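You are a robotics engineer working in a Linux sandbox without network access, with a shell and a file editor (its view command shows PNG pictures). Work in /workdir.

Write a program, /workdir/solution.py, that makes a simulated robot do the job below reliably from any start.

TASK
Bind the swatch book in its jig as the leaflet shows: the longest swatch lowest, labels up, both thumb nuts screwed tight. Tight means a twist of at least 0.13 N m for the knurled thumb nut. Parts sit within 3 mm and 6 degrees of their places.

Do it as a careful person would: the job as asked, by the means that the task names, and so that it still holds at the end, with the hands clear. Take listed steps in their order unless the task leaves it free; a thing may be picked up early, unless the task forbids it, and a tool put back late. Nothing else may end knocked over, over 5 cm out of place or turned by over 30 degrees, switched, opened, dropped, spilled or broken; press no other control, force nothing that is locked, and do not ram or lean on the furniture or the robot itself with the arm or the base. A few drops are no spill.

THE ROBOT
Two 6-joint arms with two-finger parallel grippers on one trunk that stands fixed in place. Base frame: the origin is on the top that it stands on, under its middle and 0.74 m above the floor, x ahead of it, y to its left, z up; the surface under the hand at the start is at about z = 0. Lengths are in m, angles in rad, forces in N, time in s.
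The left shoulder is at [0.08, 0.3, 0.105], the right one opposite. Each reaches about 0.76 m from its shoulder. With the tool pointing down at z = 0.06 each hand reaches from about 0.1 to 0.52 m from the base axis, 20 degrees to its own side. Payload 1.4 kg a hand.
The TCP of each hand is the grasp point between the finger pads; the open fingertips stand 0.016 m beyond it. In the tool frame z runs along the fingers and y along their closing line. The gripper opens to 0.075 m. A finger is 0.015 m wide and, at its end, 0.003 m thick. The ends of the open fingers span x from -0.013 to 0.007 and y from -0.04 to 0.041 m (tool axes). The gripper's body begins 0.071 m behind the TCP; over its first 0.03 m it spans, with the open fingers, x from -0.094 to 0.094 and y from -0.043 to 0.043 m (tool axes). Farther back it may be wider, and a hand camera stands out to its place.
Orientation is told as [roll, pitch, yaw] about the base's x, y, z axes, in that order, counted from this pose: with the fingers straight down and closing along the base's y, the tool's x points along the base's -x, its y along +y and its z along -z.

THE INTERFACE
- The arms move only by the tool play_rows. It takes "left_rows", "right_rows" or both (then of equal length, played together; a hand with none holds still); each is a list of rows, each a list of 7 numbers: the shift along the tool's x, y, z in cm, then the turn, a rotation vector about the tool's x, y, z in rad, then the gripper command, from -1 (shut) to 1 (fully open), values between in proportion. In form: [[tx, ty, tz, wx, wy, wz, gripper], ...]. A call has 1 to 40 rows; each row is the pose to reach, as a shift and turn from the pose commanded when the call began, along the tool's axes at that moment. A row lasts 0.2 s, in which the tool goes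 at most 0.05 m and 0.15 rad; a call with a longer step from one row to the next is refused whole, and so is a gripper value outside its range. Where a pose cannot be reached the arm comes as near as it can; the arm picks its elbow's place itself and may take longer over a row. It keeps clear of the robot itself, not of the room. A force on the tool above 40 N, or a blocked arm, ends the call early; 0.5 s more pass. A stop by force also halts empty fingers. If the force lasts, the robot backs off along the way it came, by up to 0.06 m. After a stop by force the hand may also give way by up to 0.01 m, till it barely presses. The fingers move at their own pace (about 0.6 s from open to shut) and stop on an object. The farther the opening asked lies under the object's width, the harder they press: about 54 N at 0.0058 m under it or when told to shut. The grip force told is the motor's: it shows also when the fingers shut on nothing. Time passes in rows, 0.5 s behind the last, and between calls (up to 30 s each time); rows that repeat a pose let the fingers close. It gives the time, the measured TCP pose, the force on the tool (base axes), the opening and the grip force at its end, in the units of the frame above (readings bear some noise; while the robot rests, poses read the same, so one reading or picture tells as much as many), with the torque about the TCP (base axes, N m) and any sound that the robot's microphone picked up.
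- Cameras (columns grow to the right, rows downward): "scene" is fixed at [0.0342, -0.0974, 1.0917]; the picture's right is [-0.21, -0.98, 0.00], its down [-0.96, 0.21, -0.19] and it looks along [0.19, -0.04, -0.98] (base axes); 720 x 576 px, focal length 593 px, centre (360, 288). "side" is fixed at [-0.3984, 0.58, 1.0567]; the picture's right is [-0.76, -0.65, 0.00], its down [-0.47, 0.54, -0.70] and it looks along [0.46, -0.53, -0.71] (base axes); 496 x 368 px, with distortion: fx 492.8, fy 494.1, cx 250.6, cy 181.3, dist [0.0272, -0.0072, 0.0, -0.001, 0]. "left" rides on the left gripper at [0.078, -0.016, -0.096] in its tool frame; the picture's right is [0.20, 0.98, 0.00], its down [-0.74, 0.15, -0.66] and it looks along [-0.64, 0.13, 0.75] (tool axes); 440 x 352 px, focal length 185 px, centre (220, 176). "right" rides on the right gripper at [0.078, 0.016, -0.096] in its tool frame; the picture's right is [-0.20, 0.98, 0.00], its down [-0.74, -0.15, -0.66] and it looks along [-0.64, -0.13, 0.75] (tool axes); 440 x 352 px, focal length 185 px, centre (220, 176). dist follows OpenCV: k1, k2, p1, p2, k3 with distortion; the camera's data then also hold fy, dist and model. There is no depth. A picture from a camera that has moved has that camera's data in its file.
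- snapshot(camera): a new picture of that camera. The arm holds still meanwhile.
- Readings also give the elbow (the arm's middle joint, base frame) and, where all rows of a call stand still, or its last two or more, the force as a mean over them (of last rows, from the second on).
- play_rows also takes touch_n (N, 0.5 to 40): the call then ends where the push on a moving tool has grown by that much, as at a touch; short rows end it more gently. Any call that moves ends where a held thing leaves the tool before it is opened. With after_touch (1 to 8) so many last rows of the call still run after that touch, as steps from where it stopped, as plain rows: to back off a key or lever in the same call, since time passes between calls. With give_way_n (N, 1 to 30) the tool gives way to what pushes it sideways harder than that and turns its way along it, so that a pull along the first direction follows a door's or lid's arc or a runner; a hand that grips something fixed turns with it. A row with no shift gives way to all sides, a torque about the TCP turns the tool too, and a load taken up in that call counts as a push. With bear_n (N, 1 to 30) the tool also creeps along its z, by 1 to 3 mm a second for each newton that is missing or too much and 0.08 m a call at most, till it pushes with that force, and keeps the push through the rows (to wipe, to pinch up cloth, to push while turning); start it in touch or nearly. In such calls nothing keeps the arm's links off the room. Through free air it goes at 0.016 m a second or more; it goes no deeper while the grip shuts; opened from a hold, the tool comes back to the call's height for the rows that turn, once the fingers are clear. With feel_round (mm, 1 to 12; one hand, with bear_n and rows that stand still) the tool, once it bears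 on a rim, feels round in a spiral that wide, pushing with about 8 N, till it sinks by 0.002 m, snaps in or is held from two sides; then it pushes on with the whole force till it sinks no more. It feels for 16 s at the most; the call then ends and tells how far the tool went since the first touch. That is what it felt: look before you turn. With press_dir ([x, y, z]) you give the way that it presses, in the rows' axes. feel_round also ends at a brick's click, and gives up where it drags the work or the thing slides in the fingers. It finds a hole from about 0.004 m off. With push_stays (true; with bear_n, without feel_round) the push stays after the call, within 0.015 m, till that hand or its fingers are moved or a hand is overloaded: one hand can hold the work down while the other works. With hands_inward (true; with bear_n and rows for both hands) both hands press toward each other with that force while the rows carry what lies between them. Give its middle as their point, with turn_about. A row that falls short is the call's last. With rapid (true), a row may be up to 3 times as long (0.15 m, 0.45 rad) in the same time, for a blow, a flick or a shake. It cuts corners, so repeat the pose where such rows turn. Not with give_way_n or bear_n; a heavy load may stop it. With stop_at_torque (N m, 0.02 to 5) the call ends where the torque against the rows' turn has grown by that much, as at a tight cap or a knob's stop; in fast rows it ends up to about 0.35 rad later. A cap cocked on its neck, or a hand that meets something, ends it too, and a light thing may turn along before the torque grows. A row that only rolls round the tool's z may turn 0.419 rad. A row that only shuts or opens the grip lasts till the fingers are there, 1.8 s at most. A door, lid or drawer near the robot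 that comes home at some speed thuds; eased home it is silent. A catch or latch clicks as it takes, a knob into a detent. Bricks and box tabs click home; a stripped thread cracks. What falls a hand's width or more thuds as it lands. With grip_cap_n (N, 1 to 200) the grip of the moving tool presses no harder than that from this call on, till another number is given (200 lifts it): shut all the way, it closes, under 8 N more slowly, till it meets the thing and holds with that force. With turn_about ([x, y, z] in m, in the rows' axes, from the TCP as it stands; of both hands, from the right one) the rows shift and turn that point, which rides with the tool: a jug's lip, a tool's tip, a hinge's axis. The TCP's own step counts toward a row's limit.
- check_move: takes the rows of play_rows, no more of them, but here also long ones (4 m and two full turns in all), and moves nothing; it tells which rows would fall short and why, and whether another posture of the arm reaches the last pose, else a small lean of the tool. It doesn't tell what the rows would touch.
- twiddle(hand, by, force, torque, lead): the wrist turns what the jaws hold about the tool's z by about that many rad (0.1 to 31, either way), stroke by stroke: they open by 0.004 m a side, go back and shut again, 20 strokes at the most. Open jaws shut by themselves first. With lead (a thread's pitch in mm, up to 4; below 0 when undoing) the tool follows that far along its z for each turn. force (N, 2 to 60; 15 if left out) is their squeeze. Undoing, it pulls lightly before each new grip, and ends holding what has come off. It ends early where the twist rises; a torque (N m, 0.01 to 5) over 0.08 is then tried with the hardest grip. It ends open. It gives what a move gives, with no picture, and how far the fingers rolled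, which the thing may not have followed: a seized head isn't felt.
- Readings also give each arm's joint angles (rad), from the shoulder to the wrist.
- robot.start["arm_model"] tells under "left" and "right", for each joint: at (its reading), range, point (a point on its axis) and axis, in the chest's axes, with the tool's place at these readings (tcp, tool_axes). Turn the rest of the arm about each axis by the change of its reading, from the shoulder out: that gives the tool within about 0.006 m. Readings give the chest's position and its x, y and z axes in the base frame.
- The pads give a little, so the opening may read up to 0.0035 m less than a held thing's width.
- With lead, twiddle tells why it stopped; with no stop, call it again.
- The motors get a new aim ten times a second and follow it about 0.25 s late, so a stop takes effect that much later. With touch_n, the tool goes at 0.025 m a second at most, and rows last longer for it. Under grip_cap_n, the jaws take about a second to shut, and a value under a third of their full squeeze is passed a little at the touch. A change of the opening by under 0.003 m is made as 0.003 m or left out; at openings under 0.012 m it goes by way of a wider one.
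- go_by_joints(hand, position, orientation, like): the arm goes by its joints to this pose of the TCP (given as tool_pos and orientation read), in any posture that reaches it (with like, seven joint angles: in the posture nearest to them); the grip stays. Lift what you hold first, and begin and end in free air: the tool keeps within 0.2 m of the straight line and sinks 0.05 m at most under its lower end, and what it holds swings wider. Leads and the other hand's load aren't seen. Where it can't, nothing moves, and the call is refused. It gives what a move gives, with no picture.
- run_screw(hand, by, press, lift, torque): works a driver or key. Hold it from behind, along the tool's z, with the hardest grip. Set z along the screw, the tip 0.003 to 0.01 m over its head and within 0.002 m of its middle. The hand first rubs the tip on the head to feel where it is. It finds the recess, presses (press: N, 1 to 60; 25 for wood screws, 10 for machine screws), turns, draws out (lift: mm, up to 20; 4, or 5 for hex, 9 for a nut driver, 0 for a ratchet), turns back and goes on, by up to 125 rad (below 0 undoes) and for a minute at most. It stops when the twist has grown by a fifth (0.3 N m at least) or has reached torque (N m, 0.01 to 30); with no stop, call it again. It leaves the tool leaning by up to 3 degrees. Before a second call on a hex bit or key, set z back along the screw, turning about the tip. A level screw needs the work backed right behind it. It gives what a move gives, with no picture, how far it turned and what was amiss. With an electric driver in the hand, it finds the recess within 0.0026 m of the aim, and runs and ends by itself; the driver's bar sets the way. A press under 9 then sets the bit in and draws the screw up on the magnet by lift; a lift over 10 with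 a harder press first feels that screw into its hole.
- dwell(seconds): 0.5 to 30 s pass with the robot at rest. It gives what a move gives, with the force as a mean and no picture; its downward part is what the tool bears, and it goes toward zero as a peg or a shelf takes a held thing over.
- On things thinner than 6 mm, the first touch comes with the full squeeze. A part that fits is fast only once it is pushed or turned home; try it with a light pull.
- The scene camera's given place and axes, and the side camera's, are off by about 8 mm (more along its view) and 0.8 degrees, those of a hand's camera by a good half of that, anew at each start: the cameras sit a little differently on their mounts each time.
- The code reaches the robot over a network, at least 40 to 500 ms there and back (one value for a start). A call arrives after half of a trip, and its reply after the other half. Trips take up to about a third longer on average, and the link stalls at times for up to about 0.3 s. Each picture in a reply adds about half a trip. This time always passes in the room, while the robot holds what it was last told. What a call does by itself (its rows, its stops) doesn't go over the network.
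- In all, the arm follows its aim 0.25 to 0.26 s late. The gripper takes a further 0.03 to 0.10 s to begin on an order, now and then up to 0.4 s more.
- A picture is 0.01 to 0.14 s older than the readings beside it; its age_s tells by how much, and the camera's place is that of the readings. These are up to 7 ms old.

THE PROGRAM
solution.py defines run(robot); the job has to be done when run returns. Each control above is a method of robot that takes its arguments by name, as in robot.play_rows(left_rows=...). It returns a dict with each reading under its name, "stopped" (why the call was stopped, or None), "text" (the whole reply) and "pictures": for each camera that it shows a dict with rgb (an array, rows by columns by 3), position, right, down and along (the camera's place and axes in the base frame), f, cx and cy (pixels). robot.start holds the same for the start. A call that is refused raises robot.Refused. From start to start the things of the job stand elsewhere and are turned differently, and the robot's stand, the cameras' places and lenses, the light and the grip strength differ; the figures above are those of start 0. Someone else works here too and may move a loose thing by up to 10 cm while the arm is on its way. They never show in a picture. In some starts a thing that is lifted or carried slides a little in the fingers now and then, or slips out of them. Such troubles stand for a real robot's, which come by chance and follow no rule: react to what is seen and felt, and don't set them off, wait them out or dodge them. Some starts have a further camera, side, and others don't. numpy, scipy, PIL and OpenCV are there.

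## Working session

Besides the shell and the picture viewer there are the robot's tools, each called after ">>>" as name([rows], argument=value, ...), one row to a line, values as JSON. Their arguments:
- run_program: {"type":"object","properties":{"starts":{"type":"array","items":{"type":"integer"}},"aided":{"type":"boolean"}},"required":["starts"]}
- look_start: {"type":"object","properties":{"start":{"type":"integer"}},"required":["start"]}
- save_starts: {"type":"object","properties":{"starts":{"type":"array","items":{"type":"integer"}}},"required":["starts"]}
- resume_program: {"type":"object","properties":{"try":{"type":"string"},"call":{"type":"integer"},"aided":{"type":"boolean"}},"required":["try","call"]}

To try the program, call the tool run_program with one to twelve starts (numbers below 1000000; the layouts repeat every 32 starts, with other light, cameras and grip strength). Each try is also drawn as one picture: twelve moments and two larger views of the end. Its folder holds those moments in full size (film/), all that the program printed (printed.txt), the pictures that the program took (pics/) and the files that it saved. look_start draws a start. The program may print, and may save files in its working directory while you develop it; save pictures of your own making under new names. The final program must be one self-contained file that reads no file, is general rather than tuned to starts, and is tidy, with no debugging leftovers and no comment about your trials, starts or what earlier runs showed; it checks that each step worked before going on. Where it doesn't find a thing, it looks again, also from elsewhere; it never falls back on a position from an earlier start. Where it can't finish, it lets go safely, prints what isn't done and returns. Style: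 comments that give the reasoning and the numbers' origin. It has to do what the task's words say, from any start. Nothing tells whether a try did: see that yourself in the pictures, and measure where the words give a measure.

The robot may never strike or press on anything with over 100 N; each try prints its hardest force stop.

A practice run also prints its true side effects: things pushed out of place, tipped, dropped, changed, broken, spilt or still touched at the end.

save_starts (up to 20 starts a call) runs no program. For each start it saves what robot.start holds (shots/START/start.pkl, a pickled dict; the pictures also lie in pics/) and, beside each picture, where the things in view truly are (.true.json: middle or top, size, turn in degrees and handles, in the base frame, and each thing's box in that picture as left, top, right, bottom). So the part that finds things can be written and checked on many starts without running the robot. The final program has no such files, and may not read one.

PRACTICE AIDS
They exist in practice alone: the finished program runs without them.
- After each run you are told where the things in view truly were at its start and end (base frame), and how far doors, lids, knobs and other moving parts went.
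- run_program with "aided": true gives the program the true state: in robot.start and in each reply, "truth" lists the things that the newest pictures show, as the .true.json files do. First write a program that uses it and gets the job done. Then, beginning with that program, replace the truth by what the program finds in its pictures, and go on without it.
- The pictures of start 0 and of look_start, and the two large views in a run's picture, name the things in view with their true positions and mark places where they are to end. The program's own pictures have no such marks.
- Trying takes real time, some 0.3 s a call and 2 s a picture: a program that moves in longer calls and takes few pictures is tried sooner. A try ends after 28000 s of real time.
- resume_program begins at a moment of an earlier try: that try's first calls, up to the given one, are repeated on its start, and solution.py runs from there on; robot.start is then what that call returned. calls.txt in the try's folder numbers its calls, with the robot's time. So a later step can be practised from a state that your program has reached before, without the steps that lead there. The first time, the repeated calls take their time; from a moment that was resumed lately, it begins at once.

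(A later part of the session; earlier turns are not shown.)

```bash
cd /workdir; ls; wc -l src/*.py; cat build.py; cat src/base.py src/view.py
```

```text
build.py
crop.py
data.py
mont.py
old
ortho.py
pics
runs
shots
show.py
solution.py
src
start0
sub.py
t_held.py
t_j.py
t_pin.py
t_plan.py
t_post.py
t_self.py
t_self2.py
t_self3.py
v
vw.py
x_fric.py
x_self.py
zoom.py
  208 src/arm.py
  122 src/base.py
   75 src/belief.py
   66 src/collect.py
   52 src/dev.py
  181 src/eyes.py
  435 src/job.py
  369 src/parts.py
   93 src/room.py
  108 src/view.py
 1709 total
import sys
MODS=('base','view','parts','belief','arm','room','eyes','job')
def source(dev=True):
    s=''.join(open(f'/workdir/src/{n}.py').read() for n in MODS+(('dev',) if dev else ()))
    return s if dev else ''.join(l for l in s.splitlines(True) if not l.rstrip().endswith('# dev'))
if __name__=='__main__':
    s=source('final' not in sys.argv)
    if 'resume' in sys.argv:
        import pickle,zlib,base64
        k=sys.argv.index('resume'); key=sys.argv[k+2]
        call,blob=pickle.load(open(f'runs/{sys.argv[k+1]}/log.pkl','rb'))['states'][int(key) if key.isdigit() else key]
        s+=f"import zlib, base64\nBLOB = zlib.decompress(base64.b64decode({base64.b64encode(zlib.compress(blob))!r}))\nBASE[0] = {call}\ndef real_run(robot):\n    restore(robot, BLOB).work()\n"
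        print('resume at call',call)
    for extra in sys.argv[1:]:
        if extra.endswith('.py'): s+=open(extra).read()
    compile(s,'solution.py','exec'); open('/workdir/solution.py','w').write(s); print(len(s.splitlines()),'lines')
from math import acos, asin, atan2, cos, hypot, pi, radians, sin

import cv2
import numpy as np
from scipy.spatial.transform import Rotation


def rot_x(a):
    c, s = cos(a), sin(a)
    return np.array([[1, 0, 0], [0, c, -s], [0, s, c]])


def rot_y(a):
    c, s = cos(a), sin(a)
    return np.array([[c, 0, s], [0, 1, 0], [-s, 0, c]])


def rot_z(a):
    c, s = cos(a), sin(a)
    return np.array([[c, -s, 0], [s, c, 0], [0, 0, 1]])


def rot(vector):
    return cv2.Rodrigues(np.asarray(vector, float))[0]


def rotvec(R):
    return Rotation.from_matrix(R).as_rotvec()


def pose(R=None, p=(0, 0, 0)):
    T = np.eye(4)
    if R is not None:
        T[:3, :3] = R
    T[:3, 3] = p
    return T


def flat(x, y, z, yaw=0.0):
    return pose(rot_z(yaw), (x, y, z))


def inv(T):
    return pose(T[:3, :3].T, -T[:3, :3].T @ T[:3, 3])


def apply(T, points):
    return np.asarray(points, float) @ T[:3, :3].T + T[:3, 3]


def moved(T, d):
    """T shifted by d[:3] and turned about its own origin by d[3:], both in the outer axes."""
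    return pose(rot(d[3:]) @ T[:3, :3], T[:3, 3] + d[:3])


def raised(T, dz):
    return pose(T[:3, :3], T[:3, 3] + [0, 0, dz])


def difference(A, B):
    """The d for which moved(B, d) is A."""
    return np.r_[A[:3, 3] - B[:3, 3], rotvec(A[:3, :3] @ B[:3, :3].T)]


def yaw_of(T):
    return atan2(T[1, 0], T[0, 0])


def wrap(a):
    return (a + pi) % (2 * pi) - pi


DOWN = np.diag([-1.0, 1.0, -1.0])
FLANGE = np.array([[0, 0, 1.0], [0, 1, 0], [-1, 0, 0]])
UPPER, FORE, BEND, LINK = 264.0, hypot(245, 60), atan2(60, 245), 74.0
TCP = np.array([44.0, 0.0, 166.3])
LOW = np.array([-2.58, -1.536, -1.536, -1.536, -1.536, -2.059])
HIGH = np.array([2.58, 2.059, 1.483, 1.536, 1.536, 2.059])


def chain(side, q):
    """Axis and place of each joint, and the tool's pose."""
    R = rot_z(q[0])
    axes, places = [R[:, 2], R[:, 1], R[:, 1], R[:, 1]], [np.array([60.0, 300.0 * side, 105.0])]
    places.append(places[-1] + 20 * R[:, 0])
    R = R @ rot_y(q[1])
    places.append(places[-1] + UPPER * R[:, 2])
    R = R @ rot_y(q[2])
    places.append(places[-1] + R @ [245.0, 0.0, 60.0])
    R = R @ rot_y(q[3])
    places += [places[-1] + LINK * R[:, 0]] * 2
    axes.append(R[:, 2])
    R = R @ rot_z(q[4]) @ rot_x(q[5])
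    axes.append(R[:, 0])
    R = R @ FLANGE
    return np.array(axes), np.array(places), pose(R, places[-1] + R @ TCP)


def forward(side, q):
    return chain(side, q)[2]


def inverse(side, T):
    """Joint angles for a tool pose, elbow up, ranges not checked; None if it is too far."""
    R = T[:3, :3]
    w = T[:3, 3] - R @ TCP - [60, 300 * side, 105]
    q0 = atan2(w[1], w[0])
    L = rot_z(-q0) @ R @ FLANGE.T
    pitch = atan2(-L[2, 0], L[0, 0])
    r, z = hypot(w[0], w[1]) - 20 - LINK * cos(pitch), w[2] + LINK * sin(pitch)
    d = hypot(r, z)
    if not 50 < d < UPPER + FORE - 1:
        return None
    up = atan2(z, r) + acos((UPPER ** 2 + d * d - FORE ** 2) / (2 * UPPER * d))
    q1 = pi / 2 - up
    q2 = BEND - atan2(z - UPPER * sin(up), r - UPPER * cos(up)) - q1
    return np.array([q0, q1, q2, pitch - q1 - q2, asin(np.clip(L[1, 0], -1, 1)), atan2(-L[1, 2], L[1, 1])])


def margin(q):
    """How far the joints are from the ends of their ranges."""
    return -1.0 if q is None else min((q - LOW).min(), (HIGH - q).min())


class View:
    """A picture with its camera, as an ideal pinhole."""

    def __init__(self, picture, greys):
        self.focal = np.array([picture['f'], picture.get('fy') or picture['f']])
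        self.centre = np.array([picture['cx'], picture['cy']]) - 0.5
        self.rgb = np.asarray(picture['rgb'], np.float32)
        self.hidden = np.zeros(self.rgb.shape[:2], np.uint8)
        if np.any(picture.get('dist')):
            K = np.array([[self.focal[0], 0, self.centre[0]], [0, self.focal[1], self.centre[1]], [0, 0, 1]])
            lens = np.array(picture['dist'], float)
            self.rgb = cv2.undistort(self.rgb, K, lens)
            self.hidden = (cv2.undistort(self.hidden + 255, K, lens) < 255).astype(np.uint8)
        self.hidden[:3] = self.hidden[-3:] = self.hidden[:, :3] = self.hidden[:, -3:] = 1
        axes = np.array([picture['right'], picture['down'], picture['along']]).T
        self.T = pose(Rotation.from_matrix(axes).as_matrix(), 1e3 * np.array(picture['position']))
        # The grey table fills most of the mid-bright, nearly colourless pixels: it is the white balance.
        pixels = self.rgb[::3, ::3].reshape(-1, 3)
        grey = (pixels.min(1) > 0.68 * pixels.max(1)) & (pixels.max(1) > 95)
        if grey.mean() > 0.1 or not greys:
            greys.append(np.median(pixels[grey] if grey.any() else pixels, axis=0))
        # Tints: brightness, red against green and green against blue, as logarithms taken against the table.
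        logs = np.log(cv2.GaussianBlur(self.rgb, (0, 0), 0.6) / np.median(greys, axis=0) + 0.08)
        self.tints = (logs @ np.array([[1 / 3, 1, 0], [1 / 3, -1, 1], [1 / 3, 0, -1]])).astype(np.float32)
        self.maps = {}
        self.trace = []  # dev

    def pixel(self, points):
        """Where points in the camera's frame show."""
        return points[..., :2] / np.maximum(points[..., 2:], 1.0) * self.focal + self.centre

    def shows(self, uv):
        h, w = self.hidden.shape
        return self.hidden[np.clip(uv[..., 1], 0, h - 1).astype(int), np.clip(uv[..., 0], 0, w - 1).astype(int)] == 0

    def sample(self, uv):
        return lookup(self.rgb, uv)

    def likeness(self, colours, shade):
        """Per pixel, near 1 for one of these tints. Shade and sheen thin a colour, so strong ones get more room."""
        key = (*colours, shade)
        if key not in self.maps:
            distance = np.inf
            for mean in np.array(colours, np.float32):
                spread = np.array([shade, 0.05 + 0.17 * abs(mean[1:]).max(), 0.06 + 0.2 * abs(mean[2])], np.float32)
                distance = np.minimum(distance, (((self.tints - mean) / spread) ** 2).sum(2))
            self.maps[key] = 1 / (1 + (distance / 4) ** 2)
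        return self.maps[key]

    def busy(self):
        """Per pixel, 1 within about 25 mm of a change of tint and 0 on the bare table."""
        if 'busy' not in self.maps:
            size = 2 * int(25 * self.focal[0] / max(self.T[2, 3], 100)) + 1
            window = np.ones((size, size), np.uint8)
            self.maps['busy'] = ((cv2.dilate(self.tints, window) - cv2.erode(self.tints, window)).max(2) > 0.2).astype(np.float32)
        return self.maps['busy']

    def hide(self, T, points, grow=2):
        """Marks what a convex thing at the pose T (camera frame) covers."""
        X = apply(T, points)
        if X[:, 2].max() < 10:
            return
        # Corners behind the lens are drawn forward along the thing till they are in front of it.
        front, behind = X[X[:, 2] >= 10], X[X[:, 2] < 10]
        cuts = [a + (b - a) * (a[2] - 10) / (a[2] - b[2]) for a in front for b in behind]
        hull = cv2.convexHull(np.round(self.pixel(np.array([*front, *cuts]))).astype(np.int32))
        cv2.fillConvexPoly(self.hidden, hull, 1)
        cv2.polylines(self.hidden, [hull], True, 1, 2 * grow + 1)


def lookup(image, uv):
    """Bilinear samples of an image, for an array of places of any shape."""
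    places = np.asarray(uv, np.float32).reshape(-1, 2)
    count = len(places)
    places = np.resize(places, (count // 1024 + 1, 1024, 2))
    values = cv2.remap(image, places, None, cv2.INTER_LINEAR, borderMode=cv2.BORDER_REPLICATE)
    return values.reshape((-1,) + image.shape[2:])[:count].reshape(np.shape(uv)[:-1] + image.shape[2:])


def find_edges(view, uv, normal, reach):
    """Offset of the colour step next to each point, along its normal, its strength and its bright side."""
    steps = np.arange(-reach - 2.5, reach + 2.6, 0.5)
    line = uv[:, None] + steps[:, None] * normal[:, None]
    along = normal[:, None, ::-1] * [-0.7, 0.7]
    profile = (view.sample(line - along) + view.sample(line) + view.sample(line + along)) / 3
    slope = np.linalg.norm(profile[:, 4:] - profile[:, :-4], axis=2)
    peak = (slope[:, 1:-1] >= slope[:, :-2]) & (slope[:, 1:-1] >= slope[:, 2:])
    # Among clear steps the nearest one wins, so that a stronger step further off does not capture the point.
    merit = peak * slope[:, 1:-1] / (slope[:, 1:-1] + 40) * np.exp(-0.5 * (steps[3:-3] / reach) ** 2)
    rows, best = np.arange(len(uv)), merit.argmax(1)
    strength = slope[rows, best + 1] * (merit.max(1) > 0)
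    # Lenses blur in linear light, so the step's middle is found there.
    window = np.clip(best[:, None] + np.arange(-2, 9), 0, len(steps) - 1)
    light = (profile[rows[:, None], window] / 255) ** 2.2
    before, after = light[:, :2].mean(1), light[:, -2:].mean(1)
    level = (light * ((after - before) / (after + before + 0.004) ** 2)[:, None]).sum(2)
    rise = level[:, 2:] - level[:, :-2]
    rise = np.maximum(rise - 0.35 * rise.max(1, keepdims=True), 0) + 1e-12
    bright = np.tanh(4 * (after - before).sum(1) / (after + before + 0.004).sum(1))
    return (rise * steps[window][:, 1:-1]).sum(1) / rise.sum(1), strength, bright


def nominal_mount(side):
    along = np.array([-0.6428, 0.1332 * side, 0.7544])
    right = np.array([along[1], -along[0], 0]) / hypot(*along[:2])
    return pose(Rotation.from_matrix(np.array([right, np.cross(along, right), along]).T).as_matrix(), (78.2, -16.2 * side, -96.5))
```

```bash
cd /workdir; cat src/parts.py src/belief.py
```

```text
# ---------------------------------------------------------------------------------------------- parts
# A part's frame has its origin on its underside midway between the two holes, and x towards the binding end.
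HOLES = np.array([[-22.5, 0.0], [22.5, 0.0]])
POST_TOP = 49.6
JIG_TOP, FENCE, PIN_TOP, REST_TOP = 10.0, 5.8, 10.0, 12.0
BOOK_IN_JIG = flat(41.5, 0, JIG_TOP)
WHITE, NAVY, WOOD = [(0.2, 0.01, 0.0)], [(-0.66, -0.03, -0.24)], [(-0.08, 0.19, 0.29)]
BRASS = [(-0.58, 0.25, 0.97), (-0.15, 0.13, 0.75), (0.2, 0.0, 0.47)]


def box_rim(x0, x1, half, step):
    """Points round a rectangle, each with its outward normal: x, y, nx, ny."""
    corners = np.array([[x0, -half], [x1, -half], [x1, half], [x0, half], [x0, -half]], float)
    return np.vstack([line_rim(a, b, step) for a, b in zip(corners, corners[1:])])


def line_rim(a, b, step):
    length = np.linalg.norm(b - a)
    way = (b - a) / length
    at = np.linspace(2.5, length - 2.5, max(int(length / step), 3))
    return np.c_[a + at[:, None] * way, np.tile([way[1], -way[0]], (len(at), 1))]


def circle_rim(x, y, radius, count):
    a = np.arange(count) * 2 * pi / count
    return np.c_[x + radius * np.cos(a), y + radius * np.sin(a), np.cos(a), np.sin(a)]


def at_height(xy, z):
    return np.c_[np.asarray(xy, float)[:, :2], np.broadcast_to(z, len(xy))]


def grid(xs, ys):
    return np.array([(x, y) for x in xs for y in ys], float)


class Part:
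    """A flat part with two holes. Subclasses change the outline and the marks."""

    two_ended = True

    def __init__(self, name, x0, x1, width, thick, colours, shade=0.28):
        self.name, self.x0, self.x1, self.half, self.thick = name, x0, x1, width / 2, thick
        self.colours, self.shade = colours, shade
        # A part as grey as the table is told from it by its edges and holes alone.
        self.pale = colours[0][0] > -0.5 and np.abs(colours[0][1:]).max() < 0.1
        self.rim = box_rim(x0, x1, self.half, 4.0)
        self.bores, self.rings = [circle_rim(x, y, 3.6, 16) for x, y in HOLES], []
        self.face = grid(np.linspace(x0 + 20, x1 - 5, 8), np.array([-0.6, -0.3, 0.3, 0.6]) * self.half)
        self.spots = HOLES
        self.marks = []
        self.grips, self.reach_below = (0, -12, -30, -50), 1.5
        self.guides = at_height(HOLES, 0)

    def covers(self, T, points, room):
        """Which of the points lie over or under the part at the pose T."""
        x, y, _ = apply(inv(T), points).T
        return (x > self.x0 - room) & (x < self.x1 + room) & (np.abs(y) < self.half + room)

    def corners(self, top=None):
        xy = grid((self.x0, self.x1), (-self.half, self.half))
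        return np.vstack([at_height(xy, 0), at_height(xy, top or self.thick)])

    def hulls(self):
        return [self.corners()]

    def outline(self, eye):
        """Edge points, their directions and, where a side wall shows, the wall's upper edge."""
        def facing(rim):
            sight = eye[:2] - rim[:, :2]
            return (sight * rim[:, 2:]).sum(1) / np.hypot(*sight.T)

        # Seen at a slant a hole is a lens between its near upper and its far lower rim; the lens's corners are left out.
        walled = np.vstack([self.rim] + [(bore * [1, 1, -1, -1])[np.abs(facing(bore)) > 0.5] for bore in self.bores])
        rim = np.vstack([walled] + self.rings)
        upper = at_height(rim, self.thick)
        points = upper.copy()
        points[:len(walled)][facing(walled) > 0, 2] = 0
        return points, np.c_[-rim[:, 3], rim[:, 2], np.zeros(len(rim))], upper


class Swatch(Part):
    def __init__(self, name, length, colour, shade=0.28):
        super().__init__(name + ' swatch', 35.5 - length, 35.5, 54, 4, [colour], shade)
        self.marks = [(at_height(grid((self.x0 + 4, self.x0 + 10), (-20, -12, -4)), 4), WHITE)]


class Header(Part):
    two_ended = False

    def __init__(self):
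        super().__init__('header card', -35.5, 35.5, 56, 3, NAVY)
        self.grips = (0, -12, 12)
        self.face = np.vstack([grid(np.linspace(-12, 12, 5), (-6, 0, 6)), grid((-31, 31), np.linspace(-22, 22, 5))])


class Strip(Part):
    two_ended = False

    def __init__(self):
        super().__init__('binding strip', -34, 34, 18, 4, [(-0.1, 0.02, 0.0)], 0.5)
        self.grips = (0,)
        self.face = grid(np.linspace(-15, 15, 6), (-4, 0, 4))


class Posts(Part):
    """The board's brass posts, whose tips stay in sight when the swatches hide the board."""

    def __init__(self, foot):
        super().__init__('back board', -25, 25, 5, POST_TOP, BRASS)
        self.foot = foot

    def outline(self, eye):
        points, ways = [], []
        for x, y in HOLES:
            away = atan2(y - eye[1], x - eye[0])
            for a in (away + pi / 2, away - pi / 2):
                for z in np.linspace(self.foot + 3, POST_TOP - 1.5, 6):
                    points.append((x + 2.5 * cos(a), y + 2.5 * sin(a), z))
                    ways.append((0, 0, 1))
            for a in away + np.linspace(-0.7, 0.7, 4):
                points.append((x + 1.9 * cos(a), y + 1.9 * sin(a), POST_TOP))
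                ways.append((-sin(a), cos(a), 0))
        return np.array(points), np.array(ways, float), np.array(points)


class Board(Part):
    def __init__(self):
        super().__init__('back board', -142.5, 59.5, 60, 3.6, NAVY)
        self.spots = np.array([[49.5, 0.0]])
        self.bores = [circle_rim(*self.spots[0], 4.0, 16)]
        self.marks = [(at_height(HOLES, 46), BRASS)]
        self.grips, self.reach_below = (-40, -20, -60, -5, -78), 1.2
        self.guides = at_height(grid((-130, 49.5), (0,)), 0)

    def hulls(self):
        return [self.corners()] + [np.array([(x + dx, y + dy, z) for dx, dy in grid((-3, 3), (-3, 3)) for z in (0, POST_TOP)])
                                   for x, y in HOLES]

    def outline(self, eye):
        return [np.vstack(both) for both in zip(super().outline(eye), Posts(self.thick).outline(eye))]


class Nut(Part):
    two_ended = False

    def __init__(self, name):
        super().__init__(name, -9.85, 9.85, 19.7, 13, BRASS, 0.3)
        self.rim, self.bores, self.spots = circle_rim(0, 0, 9.85, 28), [], np.zeros((0, 2))
        self.face = np.vstack([circle_rim(0, 0, 5.5, 8)[:, :2], [[0, 0]]])
        self.grips, self.reach_below, self.guides = (0,), -4.0, np.zeros((1, 3))

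    def outline(self, eye):
        points, ways, _ = super().outline(eye)
        return points, ways, points


class Jig(Part):
    """Its frame has its origin under its middle, and x towards the pin."""

    two_ended = False

    def __init__(self):
        super().__init__('jig', -120.65, 120.65, 103.3, JIG_TOP, WOOD)
        self.spots = grid((-111.1, 111.1), (-45.2, 45.2))
        self.bores, self.rings = [], [circle_rim(x, y, 4.2, 12) for x, y in self.spots]
        self.face = grid(np.linspace(-100, 100, 12), (-44, 44))


class Leaflet(Part):
    """Its frame has its origin on the middle of its lower edge, and x up the sheet."""

    two_ended = False
    LEAN = atan2(265, 190)

    def __init__(self):
        super().__init__('leaflet', 0, 326, 420, 0.5, WHITE)
        self.rim = self.rim[self.rim[:, 0] < 130]
        self.bores, self.spots = [], np.zeros((0, 2))
        self.face = self.rim[:, :2] - 4 * self.rim[:, 2:]


class Fingers:
    """The outline of the two fingers in the tool's frame."""

    # x, distance outwards from the pad, z: from the far foot of the pad over the tip to the back of the finger.
    LINE = np.array([[-44.6, 1.6, -29.8], [-6.1, -0.4, 13.6], [6.6, 0.1, 15.8],
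                     [6.6, 3.0, 14.4], [6.9, 7.5, -12.2], [7.0, 21.4, -45.8]])
    HULL = np.vstack([LINE, [[-70, 0, -58], [8, -0.5, -60], [8, 25, -54], [8, 23, -75]]])

    def __init__(self, opening):
        self.opening = opening

    def both(self, points):
        return [points * [1, side, 1] + [0, side * self.opening / 2, 0] for side in (1, -1)]

    def outline(self, eye=None):
        points, ways = [], []
        for line, side in zip(self.both(self.LINE), (1, -1)):
            for a, b, count in zip(line, line[1:], (14, 3, 1, 6, 12)):
                points.append(a + np.linspace(0, 1, count + 2)[1:-1, None] * (b - a))
                ways.append(np.tile(side * (b - a) / np.linalg.norm(b - a), (count, 1)))
        return np.vstack(points), np.vstack(ways), np.vstack(points)


SWATCHES = [Swatch('black', 172, (-0.87, 0.02, -0.04)), Swatch('blue', 160, (-0.42, -0.26, -0.52)),
            Swatch('green', 148, (-0.58, -0.53, 0.35)), Swatch('red', 136, (-0.58, 0.94, -0.1)),
            Swatch('orange', 124, (-0.35, 0.53, 0.6)), Swatch('yellow', 112, (-0.25, 0.14, 0.97)),
            Swatch('pink', 100, (0.02, 0.35, -0.16)), Swatch('white', 88, WHITE[0], 0.2)]
BOARD, POSTS, HEADER, STRIP, JIG, LEAFLET = Board(), Posts(0), Header(), Strip(), Jig(), Leaflet()
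NUTS = [Nut('first thumb nut'), Nut('second thumb nut')]
STACK = SWATCHES + [HEADER, STRIP]
# Strong colours are found first and then left out, so that they can't be taken for the dull ones.
SEARCH_ORDER = SWATCHES[1:7] + [BOARD, SWATCHES[0], SWATCHES[7], HEADER, STRIP] + NUTS


# ---------------------------------------------------------------------------------------------- finding
def score(view, part, poses, gap=3.0):
    """How well the part fits the picture at each pose (camera frame): 0 to 1."""
    def seen(points):
        uv = view.pixel(np.einsum('nij,kj->nki', poses[:, :3, :3], points, optimize=True) + poses[:, None, :3, 3])
        return uv, view.shows(uv)

    def contrast(a, b):
        d = ((lookup(view.tints, a) - lookup(view.tints, b)) ** 2).sum(-1)
        return d / (d + 0.1 ** 2)

    def mean(values, ok, doubt, unseen):
        return ((values * ok).sum(1) + doubt * unseen) / (ok.sum(1) + doubt)

    like = view.likeness(part.colours, part.shade)
    rim = part.rim[::max(len(part.rim) // 36, 1)]
    eye = inv(poses[0])[:3, 3] if isinstance(part, Nut) else None
    low = 0 if eye is None else part.thick * (((eye[:2] - rim[:, :2]) * rim[:, 2:]).sum(1) > 0)
    inner, ok_inner = seen(at_height(rim[:, :2] - gap * rim[:, 2:], part.thick))
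    outer, ok_outer = seen(at_height(rim[:, :2] + gap * rim[:, 2:], part.thick - low))
    inside = lookup(like, inner)
    edge = inside * contrast(inner, outer)
    if not part.pale:
        edge *= 1 - 0.7 * lookup(like, outer)
    face, ok_face = seen(at_height(part.face, part.thick))
    total = 0.55 * mean(edge, ok_inner & ok_outer, 0.15 * len(rim), 0.2)
    total += 0.25 * mean(lookup(like, face), ok_face, 1, 0.2)
    weight = 0.8
    if len(part.spots):
        spot, ok_spot = seen(at_height(part.spots, part.thick))
        beside = [contrast(spot, seen(at_height(part.spots + way, part.thick))[0]) for way in ([-7, 0], [0, -6], [0, 6])]
        share = 0.35 if part.pale else 0.15
        total += share * mean(np.min(beside, axis=0), ok_spot, 0.2, 0.4)
        weight += share
    for points, colour in part.marks:
        mark, ok_mark = seen(points)
        total += 0.12 * mean(lookup(view.likeness(colour, 0.45), mark), ok_mark, 0.2, 0.4)
        weight += 0.12
    return total / weight


def shaken(poses, steps):
    """Poses moved by steps along and about their own axes."""
    D = np.tile(np.eye(4), (len(steps), 1, 1))
    D[:, :3, :3] = Rotation.from_rotvec(steps[:, 3:]).as_matrix()
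    D[:, :3, 3] = steps[:, :3]
    return poses @ D


def climb(view, part, poses, spread, rounds=12, tries=40):
    """Improves each pose by ever smaller random steps; returns scores and poses, best first."""
    rng = np.random.default_rng(0)
    for k in range(rounds):
        steps = rng.normal(size=(len(poses), tries, 6)) * spread * 0.8 ** k * rng.uniform(0.2, 1, (len(poses), tries, 1))
        steps[:, 0] = 0
        trial = shaken(np.repeat(poses, tries, 0), steps.reshape(-1, 6))
        scores = score(view, part, trial, 4.0 if k < rounds // 3 else 2.5).reshape(len(poses), tries)
        poses = trial[scores.argmax(1) + tries * np.arange(len(poses))]
    order = np.argsort(-scores.max(1))
    return scores.max(1)[order], poses[order]


def search(view, camera, part, z, around=None, radius=None, yaws=None, loose=False):
    """Looks for a part lying at about height z; returns (score, pose in the base frame) of the best places."""
    step = 4.0 if part.half < 12 else 7.0
    if around is None:
        middles = grid(np.arange(-40, 760, step), np.arange(-800, 800, step))
    else:
        middles = grid(np.arange(-radius, radius + 1, step), np.arange(-radius, radius + 1, step))
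        middles = middles[np.hypot(*middles.T) <= radius] + around[:2]
    to_camera = inv(camera)
    # A place is worth a try if the colour there is right, or if it is out of sight and the rest may show.
    ring = middles[:, None] + circle_rim(0, 0, 0.5 * part.half, 6)[:, :2]
    uv = view.pixel(apply(to_camera, np.dstack([ring, np.full(ring.shape[:2], z + part.thick)])))
    ok = view.shows(uv)
    keep = (np.where(ok, lookup(view.likeness(part.colours, part.shade), uv), 0.5 * (around is not None)).mean(1) > 0.3)
    if part.pale:
        keep &= np.where(ok, lookup(view.busy(), uv), 1).mean(1) > 0.5
    middles = middles[keep]
    if yaws is None:
        yaws = [0.0] if isinstance(part, Nut) else np.arange(0, pi, min(0.26, 16 / (part.x1 - part.x0)))
        ends = (0, pi) if part.two_ended else (0,)
    else:
        ends = (0,)
    if not len(middles):
        return []
    from_middle = flat(-(part.x0 + part.x1) / 2, 0, 0)
    scores, turns = np.zeros(len(middles)), np.zeros(len(middles))
    for yaw in yaws:
        for first in range(0, len(middles), 4000):
            some = slice(first, first + 4000)
            poses = np.tile(flat(0, 0, z, yaw), (len(middles[some]), 1, 1))
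            poses[:, :2, 3] = middles[some]
            trial = score(view, part, to_camera @ poses @ from_middle, step * 0.7)
            turns[some] = np.where(trial > scores[some], yaw, turns[some])
            scores[some] = np.maximum(trial, scores[some])
    starts = []
    while len(starts) < 14 * len(ends) and scores.max() > 0.1:
        k = scores.argmax()
        starts += [to_camera @ flat(*middles[k], z, turns[k] + end) @ from_middle for end in ends]
        scores[np.hypot(*(middles - middles[k]).T) < 1.6 * step] = 0
    if not starts:
        return []
    tilt = 0.1 if loose else 0.0
    scores, poses = climb(view, part, np.array(starts), np.array([5, 5, 60 * tilt, tilt, tilt, 0.1 * (len(part.spots) > 0)]))
    return [(s, camera @ T) for s, T in zip(scores, poses)]


class Fit:
    """Moves the pose T (camera frame) till the shape's outline lies on the picture's edges.

    It holds the pose, the information H and the gradient g that the edges give there, and how well they agree."""

    def __init__(self, view, shape, T, prior, covariance, reaches=(4, 3, 2, 1.5)):
        self.agree = 0.0
        # A seventh unknown is how far blur and sharpening shift every edge to its bright side: about 0.2 px.
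        stiffness = np.pad(np.linalg.inv(covariance), (0, 1))
        bias = 0.0
        for reach in reaches:
            points, ways, upper = shape.outline(inv(T)[:3, 3])
            X = apply(T, points)
            uv = view.pixel(X)
            ok = view.shows(uv) & (X[:, 2] > 20)
            if ok.sum() < 10:
                return
            points, uv = points[ok], uv[ok]
            tangent = view.pixel(X[ok] + 0.1 * ways[ok] @ T[:3, :3].T) - uv
            normal = tangent[:, ::-1] * [-1, 1] / (np.linalg.norm(tangent, axis=1, keepdims=True) + 1e-9)
            offset, strength, bright = find_edges(view, uv, normal, reach)
            # A side wall a pixel or two wide blurs into the edge, and a faint edge is noisy.
            wall = np.abs(((view.pixel(apply(T, upper[ok])) - uv) * normal).sum(1))
            sigma = np.sqrt(0.25 ** 2 + (0.5 * np.minimum(wall, 2)) ** 2 + (5 / (strength + 1e-3)) ** 2)
            found = uv + offset[:, None] * normal
            for _ in range(3):
                X = apply(T, points)
                miss = ((view.pixel(X) - found) * normal).sum(1) + bias * bright
                pull = normal * view.focal / X[:, 2:]
                pull = np.c_[pull, -(pull * X[:, :2]).sum(1) / X[:, 2]]
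                J = np.c_[pull, np.cross(X - T[:3, 3], pull), bright]
                weight = 1 / sigma ** 2 / (1 + (miss / (sigma * reach / 1.5)) ** 2) ** 2
                H, g = J.T @ (J * weight[:, None]), -J.T @ (weight * miss)
                H[6, 6] += 0.2 ** -2
                g[6] -= bias * 0.2 ** -2
                step = np.linalg.solve(H + stiffness, g + stiffness @ np.r_[difference(prior, T), 0])
                T, bias, g = moved(T, step[:6]), bias + step[6], g - H @ step
        self.T, self.H, self.g = T, H[:6, :6] - np.outer(H[6, :6], H[6, :6]) / H[6, 6], g[:6] - H[6, :6] * g[6] / H[6, 6]
        # Edges along and across the part are counted apart: a card slid lengthwise still fits its long sides.
        good = (np.abs(miss) < 0.4 + 1.2 * np.minimum(sigma, 1)) & (strength > 8)
        shares = np.c_[ways[ok, 1] ** 2, 1 - ways[ok, 1] ** 2]
        self.agree = ((good @ shares + 3 * good.mean()) / (shares.sum(0) + 3)).min()
        view.trace.append((shape, view.pixel(apply(T, points)), good, miss, bias, points))  # dev


# ---------------------------------------------------------------------------------------------- estimation
class Belief:
    """One Kalman filter over all that is uncertain: the arms' errors, the cameras' places and the parts' poses.

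    Entries are poses (errors as in moved) or plain vectors. As they share one covariance, a close look at one
    part also corrects the arm, the scene camera and every part that only the scene camera has seen."""

    def __init__(self):
        self.mean, self.place, self.P = {}, {}, np.zeros((0, 0))

    def __getitem__(self, name):
        return self.mean[name]

    def restart(self, name, mean, sigma):
        if name not in self.place:
            self.place[name] = np.arange(len(self.P), len(self.P) + len(sigma))
            self.P = np.pad(self.P, (0, len(sigma)))
        self.mean[name] = mean
        self.loosen(name, sigma, 0.0)

    def loosen(self, name, sigma, keep=1.0):
        at = self.place[name]
        self.P[at] *= np.reshape(keep, (-1, 1))
        self.P[:, at] *= keep
        self.P[at, at] += np.square(sigma)

    @staticmethod
    def _changed(mean, error):
        return moved(mean, error) if mean.ndim == 2 else mean + error

    def _slope(self, predict, names):
        value, columns = predict(), []
        for name in names:
            mean = self.mean[name]
            for step in 1e-4 * np.eye(len(self.place[name])):
                self.mean[name] = self._changed(mean, step)
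                other = predict()
                turn = other[:3, :3] @ value[:3, :3].T
                columns.append([*(other[:3, 3] - value[:3, 3]), *((turn - turn.T)[[2, 0, 1], [1, 2, 0]] / 2)])
            self.mean[name] = mean
        return value, np.array(columns).T / 1e-4, np.concatenate([self.place[name] for name in names])

    def spread(self, predict, names):
        """The pose that predict() makes of the named entries, and its covariance."""
        value, J, at = self._slope(predict, names)
        return value, J @ self.P[np.ix_(at, at)] @ J.T

    def learn(self, predict, names, fit, gate=35):
        """Takes in that predict() was measured by the fit, unless its chi squared is beyond the gate."""
        noise = np.linalg.inv(fit.H + np.diag(sigmas(300, 300, 3, 3) ** -2.0))
        # Neighbouring edge points share their errors, so the fit is trusted less than it claims.
        seen, extra, noise = fit.T, noise @ fit.g, 2 * noise + np.diag(sigmas(0.12, 0.2, 0.002, 0.0015) ** 2)
        before, error = dict(self.mean), np.zeros(len(self.P))
        for _ in range(3):
            value, J, at = self._slope(predict, names)
            innovation = difference(seen, value) + extra + J @ error[at]
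            inverse_s = np.linalg.inv(J @ self.P[np.ix_(at, at)] @ J.T + noise)
            gain = self.P[:, at] @ J.T @ inverse_s
            error = gain @ innovation
            self.mean = {name: self._changed(mean, error[self.place[name]]) for name, mean in before.items()}
            if np.abs(extra - innovation)[3:].max() < 0.015:
                break
        self.surprise = innovation @ inverse_s @ innovation  # dev
        if innovation @ inverse_s @ innovation > gate:
            self.mean = before
            return False
        self.P -= gain @ J @ self.P[at]
        self.P = (self.P + self.P.T) / 2
        return True


def sigmas(xy, z, tilt, yaw):
    return np.array([xy, xy, z, tilt, tilt, yaw])
```

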